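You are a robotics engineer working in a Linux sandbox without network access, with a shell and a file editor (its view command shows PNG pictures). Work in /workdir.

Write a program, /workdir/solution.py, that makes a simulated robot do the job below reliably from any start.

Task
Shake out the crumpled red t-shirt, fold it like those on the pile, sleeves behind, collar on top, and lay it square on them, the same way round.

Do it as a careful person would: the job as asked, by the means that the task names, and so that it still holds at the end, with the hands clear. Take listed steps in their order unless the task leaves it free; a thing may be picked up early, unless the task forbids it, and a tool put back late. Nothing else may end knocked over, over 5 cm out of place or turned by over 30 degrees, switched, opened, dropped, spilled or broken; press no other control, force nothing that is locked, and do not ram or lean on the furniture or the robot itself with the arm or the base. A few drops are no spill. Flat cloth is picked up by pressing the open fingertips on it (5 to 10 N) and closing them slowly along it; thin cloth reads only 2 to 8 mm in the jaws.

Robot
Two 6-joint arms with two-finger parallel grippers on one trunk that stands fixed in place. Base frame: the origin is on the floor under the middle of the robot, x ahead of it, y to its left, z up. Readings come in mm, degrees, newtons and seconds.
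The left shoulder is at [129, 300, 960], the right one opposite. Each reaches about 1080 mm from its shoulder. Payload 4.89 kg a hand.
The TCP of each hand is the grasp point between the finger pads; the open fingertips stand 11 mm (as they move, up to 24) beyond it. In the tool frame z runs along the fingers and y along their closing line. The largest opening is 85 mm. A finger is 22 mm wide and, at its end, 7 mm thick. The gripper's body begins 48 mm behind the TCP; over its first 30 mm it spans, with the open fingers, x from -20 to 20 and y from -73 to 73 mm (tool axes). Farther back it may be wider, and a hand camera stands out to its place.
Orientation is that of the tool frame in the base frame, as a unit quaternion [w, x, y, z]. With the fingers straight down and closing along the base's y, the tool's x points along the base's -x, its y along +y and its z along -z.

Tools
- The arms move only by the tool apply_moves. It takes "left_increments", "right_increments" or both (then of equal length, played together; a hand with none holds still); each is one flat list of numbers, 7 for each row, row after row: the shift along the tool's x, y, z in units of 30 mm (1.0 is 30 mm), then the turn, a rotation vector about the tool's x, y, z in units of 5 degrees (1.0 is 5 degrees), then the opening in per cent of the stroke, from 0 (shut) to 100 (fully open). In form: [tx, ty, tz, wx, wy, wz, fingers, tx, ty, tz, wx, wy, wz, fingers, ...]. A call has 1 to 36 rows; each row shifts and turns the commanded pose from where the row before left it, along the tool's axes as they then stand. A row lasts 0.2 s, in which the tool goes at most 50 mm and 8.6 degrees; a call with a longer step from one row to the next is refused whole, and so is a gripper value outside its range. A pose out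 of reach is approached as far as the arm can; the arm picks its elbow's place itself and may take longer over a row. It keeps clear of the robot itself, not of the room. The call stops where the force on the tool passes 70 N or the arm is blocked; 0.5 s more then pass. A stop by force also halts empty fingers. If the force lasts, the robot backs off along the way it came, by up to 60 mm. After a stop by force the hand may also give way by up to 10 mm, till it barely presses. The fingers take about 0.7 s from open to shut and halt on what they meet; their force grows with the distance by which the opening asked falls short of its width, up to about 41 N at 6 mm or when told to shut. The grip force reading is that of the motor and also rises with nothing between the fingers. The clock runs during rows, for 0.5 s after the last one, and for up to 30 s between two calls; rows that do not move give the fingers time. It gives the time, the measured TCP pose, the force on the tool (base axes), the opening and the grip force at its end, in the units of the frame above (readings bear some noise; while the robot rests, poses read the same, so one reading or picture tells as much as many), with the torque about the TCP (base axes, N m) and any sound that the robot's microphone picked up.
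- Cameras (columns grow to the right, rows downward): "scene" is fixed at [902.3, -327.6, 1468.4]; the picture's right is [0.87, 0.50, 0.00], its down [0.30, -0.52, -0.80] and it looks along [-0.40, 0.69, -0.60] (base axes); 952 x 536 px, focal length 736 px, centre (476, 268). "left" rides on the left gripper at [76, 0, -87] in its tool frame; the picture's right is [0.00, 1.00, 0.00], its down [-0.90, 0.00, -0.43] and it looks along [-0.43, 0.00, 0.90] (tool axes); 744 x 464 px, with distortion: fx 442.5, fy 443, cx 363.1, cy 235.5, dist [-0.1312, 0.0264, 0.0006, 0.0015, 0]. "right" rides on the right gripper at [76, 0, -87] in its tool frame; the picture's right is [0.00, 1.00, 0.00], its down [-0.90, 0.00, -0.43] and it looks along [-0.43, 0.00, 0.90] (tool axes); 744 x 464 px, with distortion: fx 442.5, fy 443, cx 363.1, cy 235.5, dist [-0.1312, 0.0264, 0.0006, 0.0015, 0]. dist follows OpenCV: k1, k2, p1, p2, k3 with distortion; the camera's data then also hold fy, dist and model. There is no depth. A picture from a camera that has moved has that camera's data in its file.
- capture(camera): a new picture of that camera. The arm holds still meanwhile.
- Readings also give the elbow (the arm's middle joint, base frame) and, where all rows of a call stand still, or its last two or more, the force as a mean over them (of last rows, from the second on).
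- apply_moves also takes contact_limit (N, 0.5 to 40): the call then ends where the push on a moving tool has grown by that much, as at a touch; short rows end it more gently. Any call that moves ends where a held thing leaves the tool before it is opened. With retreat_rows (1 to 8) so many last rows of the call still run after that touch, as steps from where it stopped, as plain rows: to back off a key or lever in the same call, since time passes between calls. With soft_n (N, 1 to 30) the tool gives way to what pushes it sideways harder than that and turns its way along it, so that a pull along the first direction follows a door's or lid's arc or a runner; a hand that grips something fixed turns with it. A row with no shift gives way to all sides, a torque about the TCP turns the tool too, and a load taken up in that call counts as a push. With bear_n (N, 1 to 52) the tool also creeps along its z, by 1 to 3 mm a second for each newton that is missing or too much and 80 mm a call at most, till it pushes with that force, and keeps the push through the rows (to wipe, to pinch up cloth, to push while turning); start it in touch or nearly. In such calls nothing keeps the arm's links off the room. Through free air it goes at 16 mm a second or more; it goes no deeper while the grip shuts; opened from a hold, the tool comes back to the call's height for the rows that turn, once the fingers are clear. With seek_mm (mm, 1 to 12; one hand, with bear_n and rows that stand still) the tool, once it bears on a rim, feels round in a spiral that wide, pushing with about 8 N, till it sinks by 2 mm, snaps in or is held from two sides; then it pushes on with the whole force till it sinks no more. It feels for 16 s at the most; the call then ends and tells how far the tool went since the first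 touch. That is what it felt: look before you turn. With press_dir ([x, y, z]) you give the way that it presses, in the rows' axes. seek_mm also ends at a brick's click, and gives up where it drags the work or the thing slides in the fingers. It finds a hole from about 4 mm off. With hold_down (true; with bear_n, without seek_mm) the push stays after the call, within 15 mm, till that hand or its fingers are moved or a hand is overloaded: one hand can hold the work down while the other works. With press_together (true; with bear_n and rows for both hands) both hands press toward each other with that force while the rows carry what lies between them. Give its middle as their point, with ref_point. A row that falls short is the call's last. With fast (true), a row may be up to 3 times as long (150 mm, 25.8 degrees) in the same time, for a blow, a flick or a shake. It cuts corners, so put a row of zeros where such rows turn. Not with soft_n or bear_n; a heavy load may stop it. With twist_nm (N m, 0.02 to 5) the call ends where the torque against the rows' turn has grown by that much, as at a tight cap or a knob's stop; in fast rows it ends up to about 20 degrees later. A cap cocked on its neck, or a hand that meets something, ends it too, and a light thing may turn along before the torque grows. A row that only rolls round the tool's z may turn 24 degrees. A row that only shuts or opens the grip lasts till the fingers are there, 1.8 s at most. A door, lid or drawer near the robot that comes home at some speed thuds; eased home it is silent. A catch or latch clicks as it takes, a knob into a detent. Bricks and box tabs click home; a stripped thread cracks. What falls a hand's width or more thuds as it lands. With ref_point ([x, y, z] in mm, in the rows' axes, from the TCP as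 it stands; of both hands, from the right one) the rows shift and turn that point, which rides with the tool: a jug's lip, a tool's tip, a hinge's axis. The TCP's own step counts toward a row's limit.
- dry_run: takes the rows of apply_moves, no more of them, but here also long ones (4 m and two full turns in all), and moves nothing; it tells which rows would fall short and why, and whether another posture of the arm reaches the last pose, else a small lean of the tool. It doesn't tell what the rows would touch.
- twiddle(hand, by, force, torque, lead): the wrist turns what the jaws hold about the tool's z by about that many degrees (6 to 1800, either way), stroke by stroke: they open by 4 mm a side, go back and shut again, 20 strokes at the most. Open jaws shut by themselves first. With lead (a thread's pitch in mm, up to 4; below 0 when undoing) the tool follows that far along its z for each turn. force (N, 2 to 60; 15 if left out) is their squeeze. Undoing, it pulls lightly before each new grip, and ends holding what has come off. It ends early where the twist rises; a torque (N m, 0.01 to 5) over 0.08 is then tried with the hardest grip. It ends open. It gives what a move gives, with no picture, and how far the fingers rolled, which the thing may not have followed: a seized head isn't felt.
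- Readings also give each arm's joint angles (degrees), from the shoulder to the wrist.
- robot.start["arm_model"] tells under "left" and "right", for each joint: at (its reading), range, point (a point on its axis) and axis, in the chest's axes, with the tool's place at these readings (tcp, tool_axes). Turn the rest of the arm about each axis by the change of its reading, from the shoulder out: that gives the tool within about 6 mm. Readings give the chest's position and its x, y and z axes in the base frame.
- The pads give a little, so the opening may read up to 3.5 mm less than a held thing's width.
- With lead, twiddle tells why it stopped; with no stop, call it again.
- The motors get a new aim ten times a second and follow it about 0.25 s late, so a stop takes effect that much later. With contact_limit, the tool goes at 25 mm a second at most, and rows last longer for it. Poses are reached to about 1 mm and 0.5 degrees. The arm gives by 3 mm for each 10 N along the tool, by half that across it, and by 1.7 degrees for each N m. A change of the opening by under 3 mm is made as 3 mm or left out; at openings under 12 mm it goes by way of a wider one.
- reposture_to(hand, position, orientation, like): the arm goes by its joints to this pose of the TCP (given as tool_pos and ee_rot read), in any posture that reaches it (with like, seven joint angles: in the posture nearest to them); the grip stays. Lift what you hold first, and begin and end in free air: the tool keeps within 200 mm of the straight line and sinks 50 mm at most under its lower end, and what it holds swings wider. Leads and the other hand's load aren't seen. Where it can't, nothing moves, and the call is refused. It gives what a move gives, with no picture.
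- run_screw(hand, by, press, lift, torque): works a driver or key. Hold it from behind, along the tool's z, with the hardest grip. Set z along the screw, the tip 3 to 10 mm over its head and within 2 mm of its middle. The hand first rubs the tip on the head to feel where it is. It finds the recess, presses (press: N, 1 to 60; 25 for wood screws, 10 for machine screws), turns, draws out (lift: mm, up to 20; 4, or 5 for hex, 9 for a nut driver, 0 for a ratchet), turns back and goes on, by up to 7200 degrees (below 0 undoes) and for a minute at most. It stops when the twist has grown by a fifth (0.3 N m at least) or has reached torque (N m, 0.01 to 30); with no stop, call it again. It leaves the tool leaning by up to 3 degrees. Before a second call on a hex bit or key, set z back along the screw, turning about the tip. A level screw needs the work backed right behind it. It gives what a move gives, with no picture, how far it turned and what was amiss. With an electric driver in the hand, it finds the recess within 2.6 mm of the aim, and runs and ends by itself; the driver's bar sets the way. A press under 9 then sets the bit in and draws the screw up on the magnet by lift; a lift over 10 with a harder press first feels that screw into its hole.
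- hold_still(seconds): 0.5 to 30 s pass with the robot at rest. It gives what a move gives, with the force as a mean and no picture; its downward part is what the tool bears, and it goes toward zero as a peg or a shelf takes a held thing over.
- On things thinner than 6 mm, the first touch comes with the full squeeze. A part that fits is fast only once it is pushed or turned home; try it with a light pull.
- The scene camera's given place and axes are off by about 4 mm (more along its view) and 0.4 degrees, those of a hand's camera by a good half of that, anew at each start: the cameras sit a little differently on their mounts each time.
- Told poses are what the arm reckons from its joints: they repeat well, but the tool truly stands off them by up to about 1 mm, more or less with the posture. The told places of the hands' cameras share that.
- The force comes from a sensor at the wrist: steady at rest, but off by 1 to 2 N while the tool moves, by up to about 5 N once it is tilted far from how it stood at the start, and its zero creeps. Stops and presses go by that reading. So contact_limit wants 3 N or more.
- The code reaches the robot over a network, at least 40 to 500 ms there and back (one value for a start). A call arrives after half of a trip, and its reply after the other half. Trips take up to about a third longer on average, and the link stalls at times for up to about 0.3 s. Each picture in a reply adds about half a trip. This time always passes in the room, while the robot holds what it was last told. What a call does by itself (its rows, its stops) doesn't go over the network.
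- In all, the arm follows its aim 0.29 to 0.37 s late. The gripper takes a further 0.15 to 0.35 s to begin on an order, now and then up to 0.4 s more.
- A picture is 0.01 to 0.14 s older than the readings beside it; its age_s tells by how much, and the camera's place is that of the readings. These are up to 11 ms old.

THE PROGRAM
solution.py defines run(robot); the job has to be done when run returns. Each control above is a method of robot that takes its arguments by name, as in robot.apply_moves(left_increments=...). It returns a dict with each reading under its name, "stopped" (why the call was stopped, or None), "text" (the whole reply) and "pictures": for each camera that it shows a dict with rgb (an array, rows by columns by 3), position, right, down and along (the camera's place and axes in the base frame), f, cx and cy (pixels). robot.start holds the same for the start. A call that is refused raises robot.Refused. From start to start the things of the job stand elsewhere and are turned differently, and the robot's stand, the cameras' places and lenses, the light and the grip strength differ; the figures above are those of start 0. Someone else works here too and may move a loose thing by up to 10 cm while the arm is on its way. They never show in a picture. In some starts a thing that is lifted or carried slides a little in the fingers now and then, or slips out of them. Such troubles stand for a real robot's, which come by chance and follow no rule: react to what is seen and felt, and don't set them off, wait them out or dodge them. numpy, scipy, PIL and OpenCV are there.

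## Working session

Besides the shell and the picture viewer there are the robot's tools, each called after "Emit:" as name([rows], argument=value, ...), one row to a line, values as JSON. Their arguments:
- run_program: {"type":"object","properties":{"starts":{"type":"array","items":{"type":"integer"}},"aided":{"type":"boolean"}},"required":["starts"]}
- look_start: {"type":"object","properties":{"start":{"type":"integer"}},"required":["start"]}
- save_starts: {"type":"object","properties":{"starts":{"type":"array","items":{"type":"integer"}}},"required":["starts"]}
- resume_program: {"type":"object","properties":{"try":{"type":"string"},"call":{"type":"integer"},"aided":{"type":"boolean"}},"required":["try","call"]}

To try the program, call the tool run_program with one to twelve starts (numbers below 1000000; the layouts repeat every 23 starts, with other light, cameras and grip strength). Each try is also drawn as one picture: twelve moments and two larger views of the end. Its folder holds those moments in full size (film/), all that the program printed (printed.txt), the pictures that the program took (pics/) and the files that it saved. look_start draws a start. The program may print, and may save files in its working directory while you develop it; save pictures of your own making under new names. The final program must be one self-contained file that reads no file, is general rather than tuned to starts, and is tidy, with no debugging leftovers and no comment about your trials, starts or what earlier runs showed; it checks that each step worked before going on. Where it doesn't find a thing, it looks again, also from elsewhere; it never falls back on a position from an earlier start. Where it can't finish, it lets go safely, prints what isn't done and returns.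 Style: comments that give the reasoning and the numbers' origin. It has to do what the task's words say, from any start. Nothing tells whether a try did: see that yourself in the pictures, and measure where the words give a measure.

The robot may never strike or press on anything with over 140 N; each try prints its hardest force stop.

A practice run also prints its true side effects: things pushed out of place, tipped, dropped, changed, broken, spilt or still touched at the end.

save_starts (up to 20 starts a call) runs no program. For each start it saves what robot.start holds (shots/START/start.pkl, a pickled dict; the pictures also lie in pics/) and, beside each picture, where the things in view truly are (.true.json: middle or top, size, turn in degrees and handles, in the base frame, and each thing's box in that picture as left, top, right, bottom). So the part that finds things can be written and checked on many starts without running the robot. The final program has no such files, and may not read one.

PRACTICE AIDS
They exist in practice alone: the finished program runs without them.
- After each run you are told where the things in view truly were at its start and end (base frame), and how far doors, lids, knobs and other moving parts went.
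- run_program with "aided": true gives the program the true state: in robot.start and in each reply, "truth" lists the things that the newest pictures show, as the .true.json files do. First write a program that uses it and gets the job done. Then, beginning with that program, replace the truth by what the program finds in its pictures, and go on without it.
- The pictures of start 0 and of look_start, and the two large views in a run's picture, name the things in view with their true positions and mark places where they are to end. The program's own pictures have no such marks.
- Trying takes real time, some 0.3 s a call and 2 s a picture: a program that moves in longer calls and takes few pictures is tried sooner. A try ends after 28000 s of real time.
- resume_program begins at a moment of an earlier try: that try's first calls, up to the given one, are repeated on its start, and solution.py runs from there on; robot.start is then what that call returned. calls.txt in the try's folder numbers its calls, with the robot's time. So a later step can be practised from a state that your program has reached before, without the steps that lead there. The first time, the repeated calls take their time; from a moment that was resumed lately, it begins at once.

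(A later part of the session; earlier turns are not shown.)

```bash
cd /workdir && sed -n 1,330p sol/c_job.py
```

```text
# ---------------------------------------------------------------------------------------------
# The job. Each step checks what it starts from and returns the step that follows.
# ---------------------------------------------------------------------------------------------

DOWN = wish(z=-0.3 * EZ)
ACROSS = wish(y=1.5 * EY, z=-0.3 * EZ)  # both hands alike, so that the hem hangs untwisted
# Laying cloth down, the fingers trail, so that the gripper's body keeps off what lies already.
TRAILING = wish(z=2 * unit(-1.3 * EY - EZ))
HALF_LENGTH = 356.0  # from the collar's far edge to the fold: the pile's length and 12 for the bend
SIDE_LINE = 146.0  # from the shirt's middle to a side fold: half the pile's width and 10 for the bend
SEAM_INSET = 24.0  # a finger is 22 mm wide and has to stand wholly on the cloth
TIME_LIMIT = 560.0  # seconds; the job takes about 190 when nothing has to be done twice


class Job:
    def __init__(self, robot):
        self.arms = Arms(robot)
        self.front = self.back = self.wall = None  # the table's edges
        self.pile = None  # its middle and the way its collars point
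        self.lane = None  # the y along which the shirt is shaken out and spread
        self.packet = None  # where the collar of the halved shirt was laid
        self.lays = 0  # how often the shirt was laid out from the corner now in the left hand
        self.doubted = np.zeros(2)  # the last corner that did not show from close by
        self.undone = "the shirt is not folded"

    # ----- Looking

    def look(self, **places):
        """Pictures from the hands, held open and fingers down with their tips at these places."""
        self.arms.opening.update({hand: STROKE for hand in places})
        self.arms.move(**{hand: [Way(place, 3 * frame(0.0, 0.0, 0.0))] for hand, place in places.items()})
        return [self.arms.picture(hand) for hand in places]

    def survey(self):
        """Finds the table and the pile. From 550 mm up, the two hands see the whole table."""
        for left, right in (((650, 300, 1290), (630, -200, 1290)), ((600, 380, 1380), (660, -300, 1260)),
                            ((620, 330, 1350), (630, -130, 1270))):
            pictures = self.look(left=left, right=right)
            red, bare = map_of(pictures, TABLE)
            top = largest(morph(red | bare, cv2.MORPH_OPEN, 60))
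            rows, columns = np.flatnonzero(top.sum(1) > 150), np.flatnonzero(top.sum(0) > 100)
            if self.front is None and len(rows) and len(columns):
                self.front, self.back, self.wall = MAP_X[rows[0]], MAP_X[rows[-1]], MAP_Y[columns[-1]]
            # Later on the shirt may cover the pile; then it stands where it was last seen.
            self.pile = find_pile(pictures[1]) or self.pile
            if self.pile and self.front:
                # As near the right arm as leaves room for a sleeve beside the pile.
                self.lane = max(self.pile[0][1] + 400, 130)
                self.arms.clearance = self.clearance
                return pictures
        raise Setback("the pile of folded shirts was not found")

    def clearance(self, balls):
        """How far each arm pose keeps off the walls, the table and the pile; the fingers may touch."""
        x, y, z = np.moveaxis(balls, -1, 0)
        off_pile = abs(local(balls[..., :2], *self.pile)) - [PILE_LENGTH / 2 + 14, PILE_WIDTH / 2 + 7]
        below = np.where(off_pile.max(-1) < BALL_RADII, PILE_TOP, np.where(x > self.front - BALL_RADII, TABLE, 0.0))
        gaps = np.minimum(self.wall - y, self.back - x) - 25
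        gaps[:, :-2] = np.minimum(gaps, z - below - 5)[:, :-2]
        return (gaps - BALL_RADII).min(1)

    def beside_pile(self, pictures, height=TABLE + 3):
        """The map of the loose shirt, as far as it lies left of the pile; None if there is none."""
        beside = local(MAP, *self.pile)[..., 1] > PILE_WIDTH / 2 + 22
        cloth = largest(map_of(pictures, height)[0] & beside & (MAP[..., 0] > self.front - 20))
        return cloth if cloth.sum() * CELL ** 2 > 120 ** 2 else None

    # ----- Handling

    def pinch(self, spots, opening, press, thickness, floor=TABLE):
        """Pinches up flat cloth. spots gives each hand's place and its wishes for the tool's axes.

        The fingertips touch down, go press mm deeper (3.3 N each) and shut along the table. A grip
        thinner than thickness holds only the tip of a crease, or too few layers, and is taken again
        wider and harder."""
        arms, hands = self.arms, list(spots)
        for attempt in range(3):
            arms.opening.update({hand: opening for hand in spots})
            arms.move(**{hand: [Way(at(place, floor + 80), wishes),
                                Way(at(place, floor + 16), 2 * wishes, 40, level=True)][min(attempt, 1):]
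                         for hand, (place, wishes) in spots.items()})
            for hand in spots:
                if not any(arms.shift({hand: np.outer(np.arange(1, 8), -3 * EZ)}, contact_limit=4) for _ in range(4)):
                    raise Setback("the fingers found nothing to press on")
            jaws = opening * np.array([1, 0.7, 0.35, 0])
            swing = tip_reach(opening) - tip_reach(jaws)
            arms.shift({hand: np.outer(swing * arms.axes(hand)[2, 2] - press, EZ) for hand in spots}, jaws)
            spots = {hand: spot for hand, spot in spots.items() if arms.width(hand) < thickness - attempt}
            if not spots:
                arms.holding |= set(hands)
                return
            arms.shift({hand: np.outer([0.1, 0.2, 1.5, 10], EZ) for hand in spots},
                       opening * np.array([0.4, 0.8, 1, 1]))
            opening, press = opening + 8, press + 1
        self.let_go(hands)
        raise Missed("the fingers closed on no cloth")

    def pinch_corner(self, hand, tip, inward, inset, opening, press):
        """Pinches a corner across its middle line, after a last look from close above it."""
        def spot():
            closing = at(left_of(inward), 0)
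            # Of the two ways round, the one with the camera towards the robot is easier on the wrist.
            closing *= np.copysign(1, closing @ np.cross(EZ, at(tip, 0) - BASE[hand]))
            return tip + inset * inward, wish(y=closing, z=-0.5 * EZ)

        place, wishes = spot()
        self.arms.opening[hand] = opening
        self.arms.move(**{hand: [Way(at(place, TABLE + 90), 2 * wishes, level=True)]})
        misfit, close_tip, close_inward = fit_corner(self.arms.picture(hand), tip, inward)
        if misfit < 2 and close_inward @ inward > 0.9:
            tip, inward = close_tip, close_inward
        elif np.linalg.norm(tip - self.doubted) > 20:
            # If a new look from afar finds it here again, it was only hidden from this side.
            self.doubted = tip
            raise Missed("the corner is no longer where it was seen")
        self.pinch({hand: spot()}, opening, press, 3.3)

    def let_go(self, hands, opening=40.0):
        """Opens and draws the fingers out backwards. A leaning hand rises as its lower finger sinks."""
        arms, shifts = self.arms, {}
        arms.holding -= set(hands)
        for hand in hands:
            back, lift = -arms.axes(hand)[:, 2], EZ * abs(arms.axes(hand)[2, 1]) * opening / 2
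            shifts[hand] = [lift / 2, lift, lift + 0.1 * EZ, lift + 25 * back + 3 * EZ, lift + 60 * back + 20 * EZ]
        arms.shift(shifts, [opening / 2] + [opening] * 4)

    def shake(self, hands, stroke, times=2):
        """The cloth is flung out and back in one row each way, with a row of rest at the turns."""
        self.arms.shift({hand: [stroke, stroke, 0 * stroke, 0 * stroke] * times for hand in hands})

    def span(self):
        return np.linalg.norm(self.arms.tip("left") - self.arms.tip("right"))

    def carry(self, path, span, facing=0):
        """Carries cloth stretched between the hands.

        Each waypoint is (the point between the hands, step, azimuth of the line from the right hand
        to the left, wishes). With facing +1 or -1 the tools' x stays along or against that line, as
        the creases in the fingers run."""
        self.arms.move(**{hand: [Way(np.array(middle) + SIDE[hand] * span / 2 * heading(azimuth),
                                     wishes + wish(x=1.5 * facing * heading(azimuth)), step)
                                 for middle, step, azimuth, wishes in path] for hand in HANDS})

    # ----- The steps

    def take_first_corner(self, near=None):
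        pictures = self.survey()
        cloth = self.beside_pile(pictures)
        if cloth is None:
            return self.fetch
        border = outline(cloth)
        # What hangs over the table's edge makes corners too.
        rated = [rate_corner(pictures, border, tip, inward) for tip, inward, angle in corners_of(border)
                 if angle < 135 and tip[0] > self.front + 25
                 and self.arms.reaches("left", Way(at(tip + 26 * inward, TABLE), level=True))]
        if near is not None:
            rated = [(cost + np.linalg.norm(tip - near) / 20, tip, inward) for cost, tip, inward in rated]
        if not rated:
            return lambda: self.fetch(MAP.reshape(-1, 2)[ndimage.distance_transform_edt(cloth).argmax()])
        _, tip, inward = min(rated, key=lambda corner: corner[0])
        self.pinch_corner("left", tip, inward, 26, 42, 1.3)
        self.lays = 0
        return self.lay_out

    def lay_out(self):
        """Hung from a hem corner, the shirt reaches 780 mm down, with the far shoulder lowest.

        Stretched from that corner to the shoulder, the other hem corner hangs down alone, and it
        stays behind, flat, when the hands sink forward to the table."""
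        arms, y = self.arms, self.pile[0][1]
        self.lays += 1
        if "right" in arms.holding:
            self.let_go(["right"])
        top = np.array([760, y + 440, 1600])
        ahead = unit(at(top - BASE["right"], 0))
        level = wish(z=3 * ahead, x=-2 * EZ)
        lifted = at(arms.tip("left") - 20 * EX, max(arms.tip("left")[2], TABLE + 150))
        arms.opening["right"] = STROKE
        arms.move(left=[Way(lifted, step=70), Way(top, step=100)],
                  right=[Way(arms.tip("right")), Way(top - 600 * EZ - 330 * ahead, level)])
        self.shake(["left"], -90 * EZ, 1)
        for depth in (660, 560, 440):
            grip = top - depth * EZ
            arms.opening["right"] = STROKE
            arms.move(right=[Way(grip - 150 * ahead, level), Way(grip + 25 * ahead, level, 60)])
            arms.shift({"right": [0.1 * EZ, 0.2 * EZ]}, [30, 0])
            if arms.width("right") > 1.5:
                break
        else:
            raise Setback("the right hand did not get the hanging shirt")
        arms.holding.add("right")
        span = self.span() - 15
        y += 630 - span / 2
        self.carry([((700, y, 1380), 80, 90, ACROSS)], span)
        self.shake(HANDS, -70 * EZ, 1)
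        self.carry([((610, y, 1260), 70, 90, ACROSS), ((620, y, 1170), 45, 90, ACROSS),
                    ((1020, y, 810), 45, 90, ACROSS)], span)
        self.let_go(["right"], 50)
        return self.take_second_corner

    def take_second_corner(self):
        """The other hem corner is the one from which a straight edge runs to the left hand."""
        held, y = self.arms.tip("left")[:2], self.pile[0][1]
        for place in ((620, min(y + 260, 20), 1210), (560, min(y + 340, 100), 1150)):
            picture, = self.look(right=place)
            cloth = self.beside_pile([picture])
            if cloth is None:
                continue
            border = outline(cloth)
            nearest = spatial.cKDTree(border)
            for tip, inward, angle in corners_of(border):
                # The hem, less what the left hand has gathered and lifted, shows 360 to 400 mm long.
                hem = held - tip
                stray = nearest.query(tip + np.outer(np.arange(30, 200, 10), unit(hem)))[0].mean()
                if angle < 128 and 335 < np.linalg.norm(hem) < 430 and stray < 22 and tip[0] > self.front + 15:
                    _, tip, inward = fit_corner(picture, tip, inward)
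                    self.pinch_corner("right", tip, inward, 34, 54, 2.8)
                    return self.shake_out
        raise Setback("the second hem corner does not show")

    def shake_out(self):
        """Shakes the shirt by its hem and spreads it with the collar at the far side."""
        arms, y = self.arms, self.lane
        arms.move(**{hand: [Way(arms.tip(hand) + 120 * EZ, step=70), Way((760, y + SIDE[hand] * 180, 1470), ACROSS, 90)]
                     for hand in HANDS})
        # Between two corner grips the hem comes taut at about 400 mm.
        if not arms.shift({hand: np.outer(np.arange(1, 21) / 20, SIDE[hand] * 55 * EY) for hand in HANDS},
                          contact_limit=4):
            raise Setback("the hands do not hold the ends of the hem")
        span = self.span() - 12
        self.carry([((760, y, 1470), 40, 90, ACROSS)], span)
        self.shake(HANDS, -90 * EX)
        # The arms cannot reach over to where the collar has to lie. So the hands draw back and swing
        # the shirt forward, and drop as the collar flies out.
        high = TABLE + SHIRT_LENGTH + 25
        far = next((x for x in range(1000, 900, -5) if arms.reaches("right", Way((x + 8, y - span / 2, high)))), 900)
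        self.carry([((far, y, high), 50, 90, ACROSS)], span)
        swing = [(-220 * k / 7, 0, 0) for k in range(1, 8)] + [(-220, 0, 0), (-110, 0, 0), (0, 0, 0)]
        drop = [(0, 0, -20), (0, 0, -80), (-20, 0, -150), (-70, 0, -220)]
        arms.shift({hand: np.array(swing + drop, float) for hand in HANDS})
        # Dragging the hem out over the table's edge pulls the rest flat.
        self.carry([((self.front, y, 900), 60, 90, ACROSS), ((self.front - 133, y, 775), 45, 90, ACROSS)], span)
        self.let_go(HANDS)
        return self.fold_in_half

    def fold_in_half(self):
        arms, y = self.arms, self.lane
        pictures = self.look(left=(650, y + 70, 1280), right=(620, y - 290, 1220))
        cloth = self.beside_pile(pictures[:1])
        if cloth is None:
            raise Setback("the shirt is not on the table")
        # The side seams show between the table's edge and the sleeves, which end 320 mm from the collar.
        end = crossing(cloth, np.array([self.front, y]), EX[:2])[1, 0]
        if end < self.front + HALF_LENGTH + 25:
            raise Setback("too little of the shirt lies on the table")
        edges = crossings(cloth, np.array([0, y]), EY[:2], -np.linspace(self.front + 12, end - 320, 20))
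        seams = [fit_line(points, EX[:2]) for points in edges]
        (right, right_up, right_stray), (left, left_up, left_stray) = seams
        if not SHIRT_WIDTH - 45 < left[1] - right[1] < SHIRT_WIDTH + 35 or max(left_stray, right_stray) > 12:
            raise Setback("the shirt does not lie flat")
        up = unit(left_up + right_up)
        near = crossing(cloth, (left + right) / 2, up)[1]
        score, neck = find_neckline(pictures[0], TABLE + 3, near, up)
        if score < NECKLINE_SCORE:
            picture, = self.look(left=(800, near[1], 1020))
            score, neck = find_neckline(picture, TABLE + 3, near, up)
        if score < NECKLINE_SCORE:
            return lambda: self.turn_over(left, right)
        # The shirt lies a little sheared. The fold has to run like its shoulders more than square to its seams.
        offsets = np.arange(95, 166, 10)
        shoulders = crossings(cloth, neck, up, offsets)[1] - crossings(cloth, neck, up, -offsets)[1]
        tilt = np.median([azimuth_of(line) for line in shoulders]) - 90 - azimuth_of(up)
        up = heading(azimuth_of(up) + 0.75 * np.clip(tilt, -10, 10))[:2]
        line, spots = left_of(up), {}
        for hand, (point, along, _) in zip(("right", "left"), seams):
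            on_seam = point - along * ((point - neck) @ up + HALF_LENGTH) / (along @ up)
            spots[hand] = on_seam - SIDE[hand] * SEAM_INSET * line, wish(x=-1.5 * at(line, 0), z=-EZ)
        if min(place[0] for place, _ in spots.values()) < self.front + 28:
            raise Setback("the shirt's middle lies too near the table's edge")
        opening = 48
        self.pinch(spots, opening, 2.3, 3.3)
        hang = HALF_LENGTH + 10 - opening / 2  # to the collar's tips, less the crease in the fingers
        high = TABLE + hang + 110
        middle = (spots["left"][0] + spots["right"][0]) / 2
        self.carry([(at(middle, 870), 50, 90, DOWN)], self.span(), -1)
        # Stretched by 6 %, the fold hangs straight and its corners are not pulled out of shape.
        span = 1.06 * (SHIRT_WIDTH - 2 * SEAM_INSET)
        self.carry([((760, y, high), 70, 90, DOWN)], span, -1)
        self.shake(HANDS, -70 * EX)
        # A quarter turn brings the collar half to the pile's side. Laid away from the pile it ends on top,
        # with its far side line where both arms reach it. The left arm reaches no farther right than -85.
        x, y = 765, max(self.pile[0][1] + PILE_WIDTH / 2 + 22, -85)
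        end = y + hang + 25
        self.carry([((x, y + 60, high), 60, 30, DOWN), ((x, y, high), 50, 0, DOWN)], span, -1)
        self.carry([((x, y, TABLE + hang + 15), 30, 0, DOWN), ((x, end - 150, TABLE + 165), 45, 0, DOWN),
                    ((x, end - 45, TABLE + 55), 45, 0, TRAILING), ((x, end, TABLE + 18), 25, 0, TRAILING)], span, -1)
        self.let_go(HANDS, 30)
        self.packet = np.array([x, end - hang + 20])
        return self.fold_onto_pile

    def measure_packet(self):
        """The collar's far edge, the middle of the fold, and the direction from the fold to the collar."""
        x, y = self.packet
        for place in ((650, y + 200, 1260), (670, y + 120, 1180)):
            pictures = self.look(left=place, right=(630, min(self.pile[0][1] + 30, y - 230), 1270))
            self.pile = find_pile(pictures[1]) or self.pile
            cloth = self.beside_pile(pictures[:1], TABLE + 8)
            if cloth is None:
                continue
            fold, near = crossings(cloth, np.array([x, y]), -EY[:2], np.arange(-130, 161, 10))
            point, line, stray = fit_line(fold, EX[:2])
            up = -left_of(line)
            score, neck = find_neckline(pictures[0], TABLE + 8, np.array([x, np.median(near[8:19, 1])]), up)
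            if score > NECKLINE_SCORE and stray < 12 and abs((neck - point) @ up - HALF_LENGTH + 7) < 30:
                # The near side hangs over the table's edge, so the middle is reckoned from the far seam.
                seam = np.median(crossings(cloth, point, line, -np.arange(25, 70, 5))[1], 0)
                return neck, point + ((seam - point) @ line - SHIRT_WIDTH / 2 - 4) * line, up
        raise Setback("the shirt does not lie in half with its collar on top")

    def fold_onto_pile(self):
        neck, fold, up = self.measure_packet()
        # The hem ends 50 mm short of the collar's edge; the right hand's grip has to take it in.
        places = {"right": neck + SIDE_LINE * left_of(up) - 78 * up, "left": fold + SIDE_LINE * left_of(up) + 35 * up}
        opening = 52
        self.pinch({hand: (place, wish(x=-1.5 * at(up, 0), z=-EZ)) for hand, place in places.items()}, opening, 3.3, 4.6)
        span, crease = 1.02 * self.span(), opening / 2
        middle, collar = self.pile
        before, after = azimuth_of(places["left"] - places["right"]) % 360, azimuth_of(collar) + 180
```

```bash
cd /workdir && sed -n '331,$p' sol/c_job.py
```

```text
        def over_pile(inset, height):
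            """So far in from the pile's left edge. The grips' middle lies 21 mm nearer than the packet's."""
            return at(middle - 21 * collar + (PILE_WIDTH / 2 + 5 - inset) * left_of(collar), PILE_TOP + 2 + height)

        # What hangs is the middle panel and, below it, the other side with its sleeve. That side is
        # laid out towards the pile's right edge; there the hands turn back and lay the panel over it.
        panel = 2 * SIDE_LINE - 10
        hang = SIDE_LINE + SLEEVE_REACH - crease
        turn = panel - crease + 30  # the sleeve's bulk and the bend at the edge take 30 mm
        touch = panel + turn - hang - 40
        between = (places["left"] + places["right"]) / 2
        self.carry([(at(between, 880), 40, before, DOWN)], span, 1)
        self.carry([(at(between, PILE_TOP + hang + 50), 60, before, DOWN),
                    (over_pile(touch, hang + 70), 60, after, DOWN)], span, 1)
        self.shake(HANDS, 50 * EY)
        self.carry([(over_pile(touch, hang + height), 40, after, DOWN) for height in (50, 45, 40)]
                   + [(over_pile(panel - 10, turn + 10), 45, after, DOWN)], span, 1)
        self.carry([(over_pile(crease + 38, 62), 45, after, TRAILING),
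                    (over_pile(crease - 7, 26), 25, after, TRAILING)], span, 1)
        self.let_go(HANDS, 30)
        return self.inspect

    def inspect(self):
        """Measures the folded shirt against the pile. Only a plainly bad fold is worth undoing."""
        middle, up = self.pile
        height = PILE_TOP + 18
        for x, z in ((650, 1230), (720, 1120)):
            pictures = self.look(left=(690, middle[1] + 400, 1200), right=(x, middle[1], z))
            score, neck = find_neckline(pictures[1], height, middle + PILE_LENGTH / 2 * up, up)
            if x == 650:
                red = map_of(pictures[1:], height)[0] & (MAP[..., 0] > self.front - 20)
                stack = local(MAP[largest(morph(red, cv2.MORPH_OPEN, 14))], middle, up)
            if score > NECKLINE_SCORE:
                break
        overhang = (abs(stack) - [PILE_LENGTH / 2 + 7, PILE_WIDTH / 2 + 7]).max(initial=0)
        off = max(overhang, abs(local(neck, middle, up) - [PILE_LENGTH / 2, 0]).max())
        if score < NECKLINE_SCORE:
            self.undone = "the collar does not show on top of the pile"
        else:
            self.undone = None if off <= 25 else f"the folded shirt lies {off:.0f} mm off the pile"
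        if (score < NECKLINE_SCORE or off > 40) and self.arms.reading["t"] < TIME_LIMIT - 260:
            print(self.undone)
            return self.fetch
        return None

    # ----- Ways back

    def turn_over(self, left, right):
        """The back is up. Taken up by the other hem corner first, the shirt will come down front up."""
        print("the shirt lies with its back up")
        spots = {hand: (np.array([self.front + 60, seam[1] - SIDE[hand] * SEAM_INSET]), wish(x=-1.5 * EY, z=-EZ))
                 for hand, seam in zip(HANDS, (left, right))}
        self.pinch(spots, 48, 2.3, 3.3)
        # This draws the hem, which hangs 220 mm over the edge, up on to the table.
        y = (left[1] + right[1]) / 2
        self.carry([((self.front + 90, y, 800), 30, 90, DOWN), ((self.front + 400, y, 810), 40, 90, DOWN)],
                   self.span(), -1)
        self.let_go(HANDS)
        return lambda: self.take_first_corner(np.array([self.front + 130, right[1]]))

    def fetch(self, place=None):
        """Picks the shirt up anyhow, from this place or else from the pile."""
        self.undone = "the shirt is not folded"
        place, floor = (self.pile[0], PILE_TOP + 30) if place is None else (place, TABLE + 30)
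        hand = "left" if place[1] > self.lane else "right"
        self.pinch({hand: (place, DOWN)}, 60, 2.0, 3.3, floor)
        return self.put_down

    def put_down(self):
        """Lays what still hangs from a hand on the free part of the table, and clears the hands."""
        arms = self.arms
        keeper = next((hand for hand in HANDS if hand in arms.holding), None)
        free = [hand for hand in HANDS if hand != keeper]
        self.let_go(free)
        arms.move(**{hand: [Way((570, 130 + SIDE[hand] * 430, 1200))] for hand in free})
        if keeper:
            tip, side = arms.tip(keeper), SIDE[keeper]
            arms.move(**{keeper: [Way(at(tip, max(tip[2], 1000)), step=70), Way((740, self.lane, 1450), step=90),
                                  Way((740, self.lane - 60 * side, 1300), step=45),
                                  Way((860, self.lane + 130 + 270 * side, 810), step=45)]})
            self.let_go([keeper])
        return self.take_first_corner

    def way_back(self, step, setback, misses):
        if isinstance(setback, Missed) and misses < 3:
            return step
        on_hem = step in (self.lay_out, self.take_second_corner, self.shake_out)
        return self.lay_out if on_hem and "left" in self.arms.holding and self.lays < 2 else self.put_down

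    def work(self):
        step, misses, setbacks = self.take_first_corner, 0, 0
        while step and setbacks < 12 and (self.arms.reading["t"] < TIME_LIMIT or step == self.inspect):
            try:
                step, misses = step(), 0
            except (Setback, self.arms.robot.Refused) as setback:
                print(setback)
                misses, setbacks = misses + 1, setbacks + 1
                step = self.way_back(step, setback, misses)
        if step:
            self.put_down()


def run(robot):
    job = Job(robot)
    try:
        job.work()
    except Exception as trouble:  # whatever it is, the hands must not stay shut on the shirt
        print(trouble)
        job.let_go(HANDS)
    print(f"Not done: {job.undone}." if job.undone else "The shirt lies folded on the pile.")
```

```bash
cd /workdir && cat dev/t_job.py dev/o.py dev/log2.py dev/ff.sh dev/mk.sh; ls runs; nproc; free -g
```

```text
import sys,glob,json,time,pickle; sys.path.insert(0,'dev'); import geo
src=''.join(open(f'sol/{n}.py').read() for n in ('a_motion','b_vision','c_job'))
exec(compile(src,'solution.py','exec'))
class Stop(Exception): pass
class R:
    class Refused(Exception): pass
    def __init__(s,i): s.start=pickle.load(open(f'shots/{i}/start.pkl','rb'))
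def job(i,run):
    j=Job(R(i)); j.q=[]
    def look(**places):
        if not j.q: raise Stop('no more pictures '+str(places))
        out=[geo.load(f'runs/{run}/pics/{j.q.pop(0)}.png') for h in places]
        return out
    j.look=look
    def pinch(spots,*a): print('   pinch',{h:s[0].round() for h,s in spots.items()}); raise Stop()
    j.pinch=pinch
    def pc(hand,tip,inward,*a): print('   corner',hand,tip.round(),round(azimuth_of(inward))); raise Stop()
    j.pinch_corner=pc
    return j
def do(j,name,pics):
    j.q=list(pics); t=time.time()
    try: r=getattr(j,name)(); print('  ',name,'->',r)
    except Stop as e: print('  ',name,'stop',e)
    except Setback as e: print('  ',name,'SETBACK',e)
    print(f'      {time.time()-t:.1f}s')
D={0:('024_right',('050_left','051_right'),('076_left','077_right'),('095_left','096_right'),(753,-14)),
   1:('023_right',('042_left','043_right'),('061_left','062_right'),('080_left','081_right'),(806,-1)),
   3:('022_right',('048_left','049_right'),('068_left','069_right'),('092_left','093_right'),(781,-40))}
if __name__=='__main__':
  for i,(B,flat,half,end,neck) in D.items():
    print('start',i); j=job(i,f'015_start{i}')
    do(j,'take_first_corner',['002_left','003_right']); print('   ',j.front,j.back,j.wall,j.pile,j.lane)
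    j.arms.aim['left']=(np.array([1020,399,810.]),j.arms.aim['left'][1])
    do(j,'take_second_corner',[B])
    do(j,'fold_in_half',flat)
    j.packet=np.array([765,-75+20.])
    j.q=list(half); 
    try: print('   packet',[v.round(2) for v in j.measure_packet()],'true neck',neck)
    except (Stop,Setback) as e: print('   packet',repr(e))
    do(j,'fold_onto_pile',half)
    do(j,'inspect',end); print('   ',j.undone)
import sys; sys.path.insert(0,'dev'); import geo, numpy as np, cv2
# usage: o.py out res cols  file:x0:x1:y0:y1[:z] ...
out,res,cols=sys.argv[1],float(sys.argv[2]),int(sys.argv[3]); ims=[]
for a in sys.argv[4:]:
    f,*n=a.split(':'); n=list(map(float,n)); z=n[4] if len(n)>4 else 743
    im=geo.ortho(geo.load(f),z,n[1],n[0],n[3],n[2],res).astype(float)
    im=np.clip((im-20)*1.35,0,255).astype(np.uint8)
    im=np.ascontiguousarray(im)
    for x in range(400,1400,50):
        r=int((n[1]-x)/res)
        if 0<=r<im.shape[0]:
            im[r,::8]=(255,255,0)
            if x%100==0: cv2.putText(im,str(x),(0,r-2),0,0.4,(255,255,0),1)
    for y in range(-700,1000,50):
        c=int((n[3]-y)/res)
        if 0<=c<im.shape[1]:
            im[::8,c]=(255,255,0)
            if y%100==0: cv2.putText(im,str(y),(c+1,10),0,0.4,(255,255,0),1)
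    cv2.putText(im,f.split('/')[1][4:]+' '+f.split('/')[-1][:-4],(40,im.shape[0]-6),0,0.45,(0,255,255),1)
    ims.append(im)
H=max(i.shape[0] for i in ims); W=max(i.shape[1] for i in ims)
ims=[np.pad(i,((0,H-i.shape[0]),(0,W-i.shape[1]+4),(0,0))) for i in ims]
while len(ims)%cols: ims.append(np.zeros_like(ims[0]))
geo.save(out,np.vstack([np.hstack(ims[i:i+cols]) for i in range(0,len(ims),cols)]))


# ---- development logging (not part of the final program)
import time, traceback
LOG = open("log.txt", "w"); T0 = time.time()
def note(*a):
    def f(v):
        if isinstance(v, np.ndarray):
            if v.size and abs(v).max() <= 1.0001: v = v * 100
            return np.array2string(v.round(), separator=",", max_line_width=999).replace(" ", "").replace(".", "").replace("\n", "")
        if isinstance(v, (float, np.floating)): return f"{v:.1f}"
        if isinstance(v, (tuple, list)): return "(" + " ".join(map(f, v)) + ")"
        return str(v)
    LOG.write(" ".join(map(f, a)) + "\n"); LOG.flush()
class Logged:
    def __init__(s, robot):
        s.robot, s.start, s.Refused, s.n = robot, robot.start, robot.Refused, 0
    def who(s):
        return "/".join(f.name for f in traceback.extract_stack() if f.filename.endswith("solution.py") and f.name not in ("who", "show", "apply_moves", "hold_still", "play", "move", "shift", "run", "<module>", "capture", "picture", "<listcomp>", "<genexpr>", "<lambda>", "work", "wrapped"))
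    def show(s, r, n):
        s.n += 1
        extra = [l for l in r["text"].split("\n") if l and not any(k in l for k in ("_pos", "_rot", "_force", "mean force", "torque", "width", "joint angles", "elbow", "chest", "allow a turn")) and not l.startswith("t:")]
        note(f"[{s.n} t={r['t']} r={time.time()-T0:.0f} n={n}]", s.who(), *[v for h in HANDS for v in (h[0].upper(), np.array(r[h + '_tool_pos']), r[h + '_width'], np.array(r[h + '_contact_force']) * 1.001)], (r["stopped"] or "")[:90], *[e[:160] for e in extra])
        return r
    def apply_moves(s, **k):
        return s.show(s.robot.apply_moves(**k), len(k.get("left_increments") or k["right_increments"]) // 7)
    def hold_still(s, **k):
        return s.show(s.robot.hold_still(**k), 0)
    def capture(s, **k):
        r = s.robot.capture(**k); s.n += 1
        note(f"  {s.n} pic", k["camera"])
        return r
def spy(name, show=lambda a, r: r, owner=None):
    f = getattr(owner, name) if owner else globals()[name]
    def wrapped(*a, **k):
        r = f(*a, **k)
        v = show(a, r)
        if v is not None: note("    ", name, v)
        return r
    if owner: setattr(owner, name, wrapped)
    else: globals()[name] = wrapped
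spy("find_neckline"); spy("find_pile"); spy("fit_line"); spy("rate_corner"); spy("fit_corner")
spy("plan", lambda a, r: (a[1], "FAULT", max(f for _, _, f in r)) if max(f for _, _, f in r) > 0 else None, Arms)
spy("measure_packet", owner=Job)
TIME_LIMIT = 260
_print = print
def print(*a):
    _print(*a); note("PRINT", *a)
    if isinstance(a[0], Exception) and not isinstance(a[0], Setback): note(traceback.format_exc())
_run = run
def run(robot):
    try: _run(Logged(robot))
    except Exception: note(traceback.format_exc()); raise
#!/bin/bash
# usage: ff.sh "starts" options...
S=$1; shift
echo $S | tr ' ' '\n' | xargs -P2 -I{} sh -c "OPENBLAS_NUM_THREADS=1 python3 dev/fake.py {} $* > out/f{}.txt 2>&1"
for s in $S; do echo "== $s"; cat out/f$s.txt | head -40; grep "FAULT\|Error" out/f$s/log.txt | sort | uniq -c | head; done
#!/bin/bash
# mk.sh [log]
cd /workdir
cat sol/a_motion.py sol/b_vision.py sol/c_job.py > solution.py
[ "$1" = log ] && cat dev/log2.py >> solution.py
python3 -m py_compile solution.py && rm -rf __pycache__
002_start1
004_start0
005_start0
006_start0
007_start1
007_start12
007_start20
007_start3
007_start5
007_start7
007_start8
007_start9
008_start0
008_start1
008_start20
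008_start3
008_start7
008_start8
009_start0
009_start1
009_start20
009_start3
009_start7
009_start8
010_start0
010_start1
010_start20
010_start3
010_start7
010_start8
011_start0
011_start1
011_start20
011_start3
011_start7
011_start8
012_start0
012_start1
012_start3
013_start8
014_start0
014_start1
014_start20
014_start3
014_start7
014_start8
015_start0
015_start1
015_start3
016_start25
016_start28
016_start30
016_start33
016_start37
016_start43
2
               total        used        free      shared  buff/cache   available
Mem:               3           0           3           0           0           3
Swap:              0           0           0
```

```bash
cd /workdir && R=runs/016_start; python3 dev/o.py out/a.png 1.0 3 ${R}25/pics/063_left.png:500:1100:-150:400:748 ${R}30/pics/064_left.png:500:1100:-50:500:748 ${R}33/pics/062_left.png:500:1100:-150:400:748 ${R}37/pics/062_left.png:500:1100:-150:400:748 ${R}43/pics/060_left.png:500:1100:-150:400:748; ls runs/015_start0/pics | tail -8
```

```text
088_scene.json
088_scene.png
090_right.json
090_right.png
095_left.json
095_left.png
096_right.json
096_right.png
```

View /workdir/out/a.png

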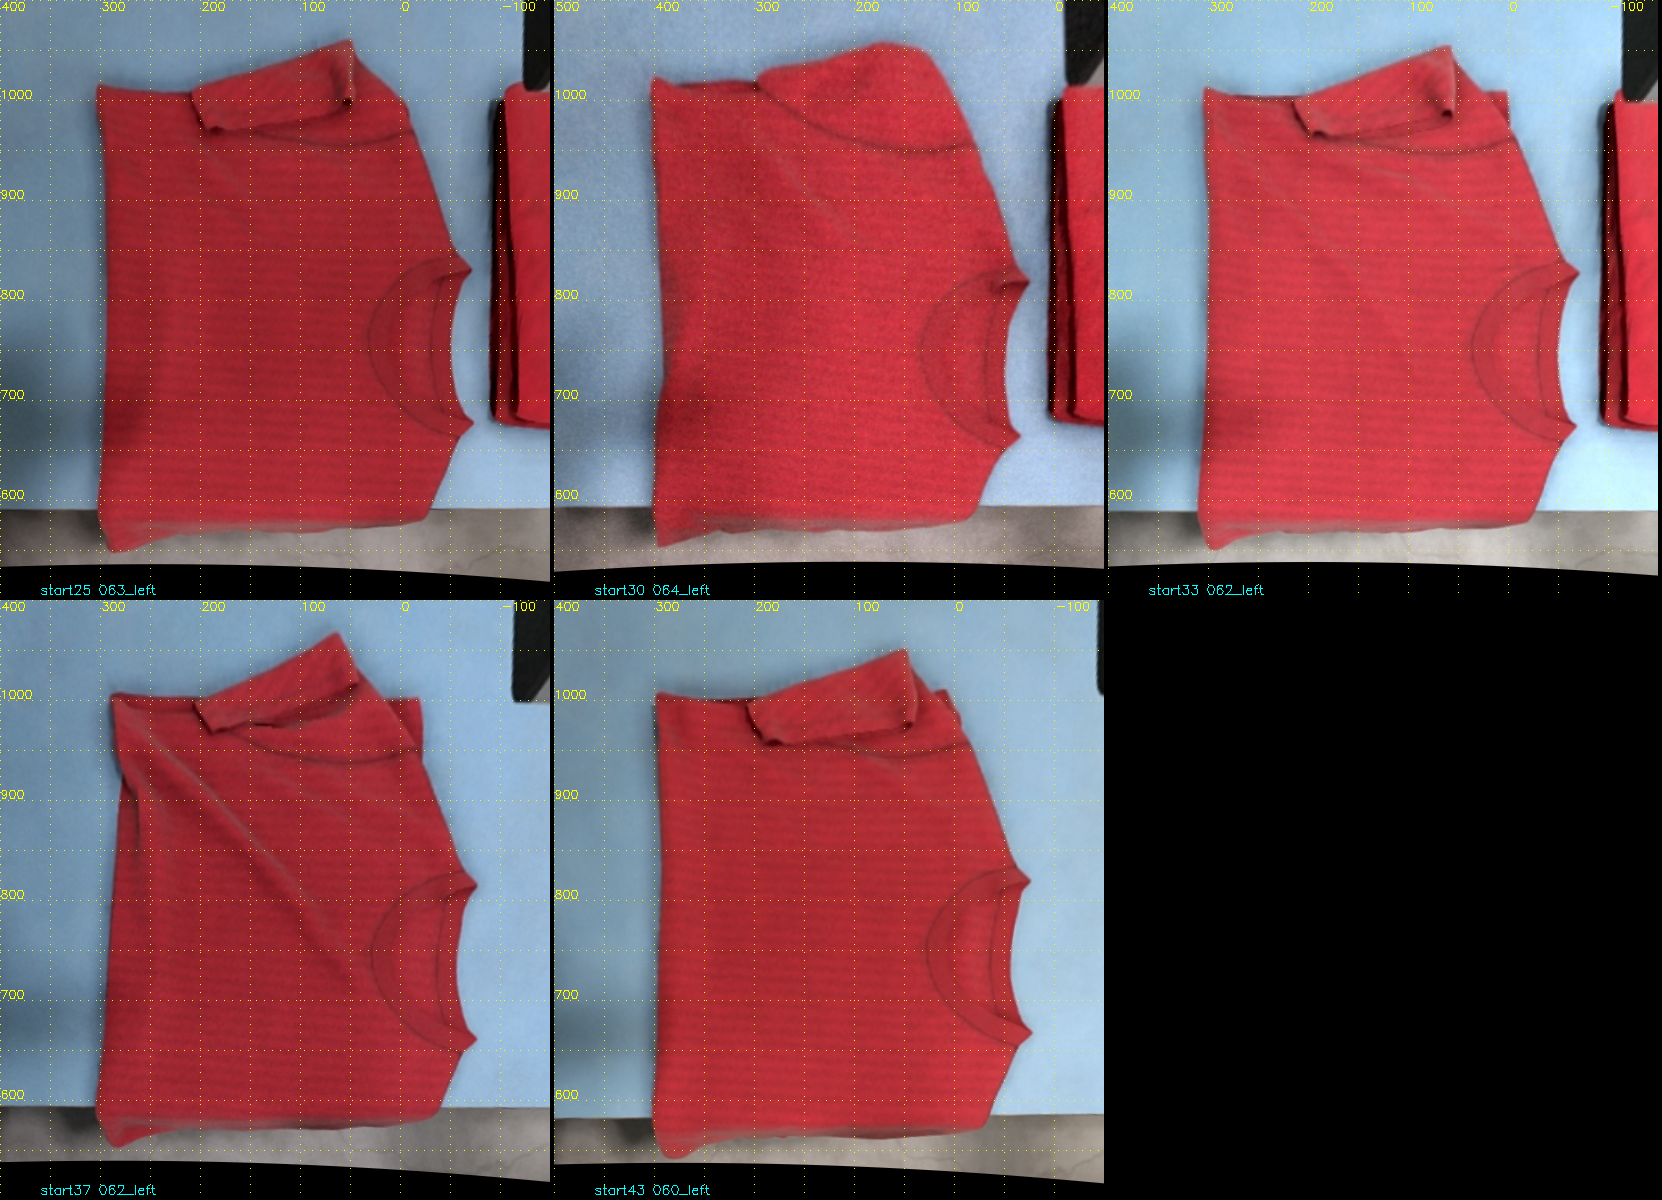

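```bash
cd /workdir && for s in 37 30 33; do echo == $s; grep -n "fold_in_half\|find_neckline\|fit_line\|measure_packet\|fold_onto" runs/016_start$s/log.txt | cut -c1-190 | sed -n '4,60p'; done
```

```text
== 37
53:     fit_line ([675,-102] [100,-5] 1.2)
54:     fit_line ([651,364] [100,-8] 1.0)
55:     find_neckline (2.9 [1064,103])
56:[35 t=83.7 r=3212 n=10] fold_in_half/pinch L [713,340,780] 48.3 [-10,40,10] R [699,-81,780] 47.9 [0,10,60] 
57:[36 t=85.9 r=3264 n=7] fold_in_half/pinch L [713,340,780] 48.3 [-10,30,0] R [700,-80,764] 47.9 [-0,0,2] stopped in row 7 (right hand): the force on the tool changed by as much as was aske
58:[37 t=87.9 r=3311 n=7] fold_in_half/pinch L [713,340,764] 48.3 [-0,0,2] R [699,-80,765] 47.9 [0,0,2] stopped in row 7 (left hand): the force on the tool changed by as much as was asked; t
59:[38 t=95.6 r=3494 n=4] fold_in_half/pinch L [713,340,767] 3.5 [-1,-0,6] R [699,-80,766] 4.5 [-1,0,4] 
60:[39 t=97.2 r=3542 n=4] fold_in_half/carry L [709,338,894] 3.5 [0,0,-1] R [708,-82,894] 3.8 [-30,0,-60] 
61:[40 t=99.2 r=3606 n=6] fold_in_half/carry L [760,343,1216] 3.5 [-0,-0,-1] R [756,-84,1215] 3.8 [0,-0,-2] 
62:[41 t=101.5 r=3669 n=8] fold_in_half/shake L [760,344,1215] 3.5 [1,-0,-1] R [757,-84,1215] 3.8 [0,0,-2] 
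63:[42 t=104.6 r=3785 n=11] fold_in_half/carry L [962,-70,1200] 3.1 [-2,0,-2] R [552,-85,1215] 3.8 [1,-0,-1] 
64:[43 t=110.5 r=4093 n=20] fold_in_half/carry L [977,297,777] 3.1 [-0,-2,-0] R [555,279,781] 3.8 [-20,10,0] 
65:[44 t=113.0 r=4241 n=5] fold_in_half/let_go L [973,335,852] 30.1 [-10,-90,-30] R [562,271,862] 30.1 [-70,50,0] 
66:[45 t=116.4 r=4284 n=8] fold_onto_pile/measure_packet/look L [651,161,1284] 85.0 [0,-10,0] R [630,-302,1294] 85.0 [-20,0,-10] 
69:     fit_line ([826,-468] [100,-1] 1.5)
70:     find_neckline (2.8 [1008,-329])
72:     fit_line ([777,288] [100,-7] 1.3)
73:     find_neckline (3.0 [741,-56])
74:     measure_packet ([741,-56] [777,288] [-7,-100])
75:[48 t=121.0 r=4362 n=11] fold_onto_pile/pinch L [921,243,781] 52.5 [20,30,-10] R [892,6,780] 52.1 [-60,70,-10] 
76:[49 t=123.1 r=4492 n=7] fold_onto_pile/pinch L [921,243,781] 52.5 [20,30,-20] R [891,6,766] 52.5 [-1,0,2] stopped in row 7 (right hand): the force on the tool changed by as much as was as
77:[50 t=125.2 r=4654 n=7] fold_onto_pile/pinch L [921,243,766] 52.5 [-0,0,2] R [891,6,767] 52.5 [-1,0,1] stopped in row 7 (left hand): the force on the tool changed by as much as was asked;
78:[51 t=128.5 r=4947 n=4] fold_onto_pile/pinch L [921,243,770] 7.3 [-1,1,7] R [891,7,769] 4.5 [-1,0,4] 
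79:[52 t=131.0 r=5160 n=4] fold_onto_pile/pinch L [921,243,770] 7.3 [-1,0,7] R [891,6,776] 52.1 [-70,20,-70] 
80:[53 t=132.6 r=5271 n=1] fold_onto_pile/pinch L [921,243,770] 7.3 [-1,0,7] R [891,7,780] 59.8 [-40,40,-50] 
81:[54 t=134.6 r=5414 n=7] fold_onto_pile/pinch L [921,243,770] 7.3 [0,0,2] R [891,7,765] 59.8 [-1,0,2] stopped in row 7 (right hand): the force on the tool changed by as much as was asked; 
82:[55 t=137.8 r=5631 n=4] fold_onto_pile/pinch L [921,243,770] 7.3 [0,0,2] R [892,8,769] 6.6 [-1,1,7] 
83:[56 t=139.3 r=5700 n=4] fold_onto_pile/carry L [921,245,907] 6.6 [0,-40,-80] R [888,7,902] 6.3 [-1,1,-2] 
84:[57 t=144.1 r=5907 n=18] fold_onto_pile/carry L [697,-223,1341] 5.6 [2,-1,-2] R [924,-254,1343] 5.9 [-3,0,-2] 
85:[58 t=146.4 r=5982 n=8] fold_onto_pile/shake L [697,-224,1340] 5.6 [1,-1,-1] R [925,-254,1343] 5.9 [-2,0,-2] 
86:[59 t=149.9 r=6075 n=12] fold_onto_pile/carry L [693,-443,1085] 5.6 [-0,-1,-2] R [931,-469,1099] 5.9 [-1,1,-1] 
87:[60 t=153.2 r=6231 n=12] fold_onto_pile/carry L [702,-189,820] 5.6 [1,-2,-1] R [933,-199,827] 5.2 [1,-2,-1] 
88:[61 t=154.9 r=6290 n=5] fold_onto_pile/let_go L [702,-138,883] 29.7 [0,-2,-1] R [919,-174,906] 30.4 [2,-2,-1] 
92:     find_neckline (2.1 [1025,-315])
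== 30
53:     fit_line ([662,38] [100,3] 1.2)
54:     fit_line ([642,507] [100,-0] 0.0)
55:     find_neckline (1.3 [1007,295])
56:[35 t=93.0 r=3349 n=3] fold_in_half/look L [800,278,1044] 85.2 [-1,1,0] R [620,-23,1244] 85.2 [0,30,40] 
58:     find_neckline (1.6 [1072,265])
59:[37 t=96.3 r=3359 n=10] fold_in_half/pinch L [697,482,780] 47.9 [50,50,0] R [734,63,780] 47.9 [20,-30,40] 
60:[38 t=98.4 r=3389 n=7] fold_in_half/pinch L [697,482,781] 47.9 [40,0,-60] R [734,62,764] 48.5 [-0,0,2] stopped in row 7 (right hand): the force on the tool changed by as much as was asked
61:[39 t=100.7 r=3431 n=7] fold_in_half/pinch L [697,482,764] 48.5 [-1,0,1] R [734,62,764] 47.9 [-0,0,1] stopped in row 7 (left hand): the force on the tool changed by as much as was asked; 
62:[40 t=108.7 r=3627 n=4] fold_in_half/pinch L [697,482,766] 3.6 [-2,-1,7] R [734,62,767] 4.4 [0,1,4] 
63:[41 t=111.2 r=3688 n=4] fold_in_half/carry L [715,484,892] 3.6 [0,0,-1] R [714,63,894] 4.4 [40,10,-50] 
64:[42 t=113.5 r=3752 n=6] fold_in_half/carry L [760,482,1214] 3.6 [1,1,-1] R [752,52,1214] 4.4 [-1,0,-1] 
65:[43 t=115.9 r=3845 n=8] fold_in_half/shake L [760,482,1215] 3.6 [1,0,-2] R [752,52,1215] 4.4 [-30,80,-30] 
66:[44 t=119.0 r=3972 n=11] fold_in_half/carry L [966,43,1204] 3.6 [-3,-1,-0] R [551,26,1216] 4.1 [70,-10,-40] 
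67:[45 t=124.0 r=4297 n=20] fold_in_half/carry L [974,411,772] 3.2 [-3,-2,1] R [556,385,781] 4.1 [-20,0,-50] 
68:[46 t=126.1 r=4395 n=5] fold_in_half/let_go L [963,456,842] 30.4 [-3,-1,1] R [566,368,861] 29.9 [-50,60,-60] 
69:[47 t=129.6 r=4465 n=8] fold_onto_pile/measure_packet/look L [651,272,1282] 85.2 [1,1,-1] R [629,-159,1294] 84.8 [0,10,30] 
72:     fit_line ([809,-269] [100,-0] 1.9)
73:     find_neckline (2.7 [1012,-129])
75:     fit_line ([785,395] [100,0] 4.0)
76:     find_neckline (2.7 [746,49])
77:     measure_packet ([746,49] [787,395] [0,-100])
78:[50 t=134.1 r=4515 n=10] fold_onto_pile/pinch L [933,361,780] 52.4 [-40,50,-10] R [889,115,777] 52.0 [-1,1,-1] 
79:[51 t=135.9 r=4582 n=7] fold_onto_pile/pinch L [933,361,780] 52.4 [-40,70,-20] R [890,115,768] 52.0 [-1,0,1] stopped in row 6 (right hand): the force on the tool changed by as much as was
80:[52 t=138.2 r=4682 n=7] fold_onto_pile/pinch L [934,360,765] 52.4 [-1,0,2] R [890,115,768] 52.0 [-1,1,1] stopped in row 7 (left hand): the force on the tool changed by as much as was aske
81:[53 t=141.8 r=4940 n=4] fold_onto_pile/pinch L [934,360,768] 5.6 [0,-2,7] R [889,115,770] 7.1 [-2,1,4] 
82:[54 t=144.3 r=5126 n=4] fold_onto_pile/carry L [934,361,903] 5.3 [20,-10,-50] R [882,117,900] 6.8 [-1,1,-1] 
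83:[55 t=148.5 r=5385 n=16] fold_onto_pile/carry L [693,-35,1347] 4.8 [3,-1,0] R [928,-62,1337] 6.5 [-5,1,-1] 
84:[56 t=150.9 r=5532 n=8] fold_onto_pile/shake L [693,-35,1347] 4.8 [3,1,1] R [928,-61,1336] 6.5 [-5,2,-0] 
85:[57 t=155.1 r=5704 n=12] fold_onto_pile/carry L [698,-253,1097] 4.8 [-70,-80,-60] R [935,-273,1097] 6.0 [-2,1,-1] 
86:[58 t=159.2 r=5882 n=12] fold_onto_pile/carry L [697,5,821] 4.8 [-1,-1,0] R [932,-5,828] 5.3 [-2,0,2] 
87:[59 t=161.1 r=5944 n=5] fold_onto_pile/let_go L [687,51,892] 29.9 [-3,-2,1] R [908,13,906] 30.4 [0,0,2] 
91:     find_neckline (2.0 [1028,-118])
== 33
53:     fit_line ([673,-58] [100,-3] 1.0)
54:     fit_line ([673,395] [100,-5] 1.2)
55:     find_neckline (2.7 [1077,151])
56:[35 t=91.8 r=3349 n=11] fold_in_half/pinch L [717,372,780] 48.5 [-1,0,1] R [728,-35,780] 48.5 [0,0,1] 
57:[36 t=93.9 r=3387 n=7] fold_in_half/pinch L [717,372,780] 48.5 [-1,-0,1] R [729,-34,764] 48.5 [-0,-1,3] stopped in row 7 (right hand): the force on the tool changed by as much as was aske
58:[37 t=96.1 r=3429 n=7] fold_in_half/pinch L [718,373,764] 48.5 [0,1,3] R [728,-34,764] 48.5 [0,-0,2] stopped in row 7 (left hand): the force on the tool changed by as much as was asked; t
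59:[38 t=104.0 r=3584 n=4] fold_in_half/pinch L [717,372,766] 3.6 [-2,1,8] R [728,-34,766] 6.9 [-0,-1,5] 
60:[39 t=107.0 r=3666 n=4] fold_in_half/carry L [720,370,894] 3.6 [-10,50,-20] R [721,-37,894] 3.6 [30,0,40] 
61:[40 t=109.0 r=3738 n=6] fold_in_half/carry L [759,381,1215] 3.6 [40,-20,-40] R [756,-48,1216] 3.6 [80,-10,40] 
62:[41 t=111.3 r=3836 n=8] fold_in_half/shake L [760,381,1214] 3.6 [20,40,10] R [757,-47,1215] 3.6 [20,-40,-20] 
63:[42 t=114.4 r=3944 n=11] fold_in_half/carry L [961,-61,1204] 3.6 [2,0,-0] R [551,-74,1216] 3.3 [30,-50,30] 
64:[43 t=119.3 r=4286 n=20] fold_in_half/carry L [975,311,774] 3.6 [70,-60,80] R [554,290,782] 3.3 [-40,-70,20] 
65:[44 t=121.8 r=4409 n=5] fold_in_half/let_go L [969,357,844] 30.4 [2,-1,0] R [562,282,863] 30.4 [0,-40,-50] 
66:[45 t=124.4 r=4451 n=8] fold_onto_pile/measure_packet/look L [650,169,1283] 84.8 [50,-30,80] R [630,-259,1294] 84.8 [1,0,0] 
69:     fit_line ([828,-368] [100,-1] 1.5)
70:     find_neckline (2.5 [1011,-229])
72:     fit_line ([779,301] [100,-2] 2.0)
73:     find_neckline (3.0 [751,-42])
74:     measure_packet ([751,-42] [775,302] [-2,-100])
75:[48 t=129.0 r=4503 n=11] fold_onto_pile/pinch L [919,262,781] 52.1 [1,-0,1] R [899,24,779] 52.1 [1,-1,0] 
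76:[49 t=130.9 r=4566 n=7] fold_onto_pile/pinch L [919,262,782] 52.1 [1,-0,1] R [899,24,767] 52.1 [1,-1,3] stopped in row 7 (right hand): the force on the tool changed by as much as was aske
77:[50 t=133.1 r=4658 n=7] fold_onto_pile/pinch L [919,263,766] 52.1 [-0,0,3] R [899,24,768] 52.1 [1,-1,2] stopped in row 7 (left hand): the force on the tool changed by as much as was asked
78:[51 t=139.4 r=5054 n=4] fold_onto_pile/pinch L [920,263,768] 7.3 [-1,1,8] R [899,24,770] 7.6 [1,-1,5] 
79:[52 t=141.1 r=5179 n=4] fold_onto_pile/carry L [919,265,904] 6.3 [-1,-0,0] R [892,26,902] 7.3 [1,-0,1] 
80:[53 t=145.2 r=5470 n=16] fold_onto_pile/carry L [697,-130,1344] 5.9 [3,1,-0] R [926,-158,1340] 6.9 [2,-2,2] 
81:[54 t=147.5 r=5614 n=8] fold_onto_pile/shake L [697,-129,1344] 5.9 [4,1,-1] R [926,-158,1340] 6.9 [1,-1,3] 
82:[55 t=151.1 r=5764 n=13] fold_onto_pile/carry L [701,-345,1091] 5.9 [1,-0,-0] R [933,-375,1097] 5.9 [2,-0,0] 
83:[56 t=154.6 r=5917 n=12] fold_onto_pile/carry L [703,-91,821] 5.9 [2,-0,1] R [934,-101,828] 4.3 [-1,0,3] 
84:[57 t=157.1 r=5967 n=5] fold_onto_pile/let_go L [699,-46,891] 30.0 [80,10,40] R [917,-77,906] 30.4 [-0,1,3] 
88:     find_neckline (2.2 [1019,-242])
```

```bash
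cd /workdir && R=runs/016_start; python3 dev/o.py out/a.png 1.5 3 ${R}25/pics/046_left.png:520:1200:-200:560:743 ${R}30/pics/044_left.png:520:1200:-100:660:743 ${R}33/pics/045_left.png:520:1200:-200:560:743 ${R}37/pics/044_left.png:520:1200:-240:520:743 ${R}43/pics/043_left.png:520:1200:-240:520:743 ${R}28/pics/047_left.png:520:1200:-240:520:743
```

```text
(no output)
```

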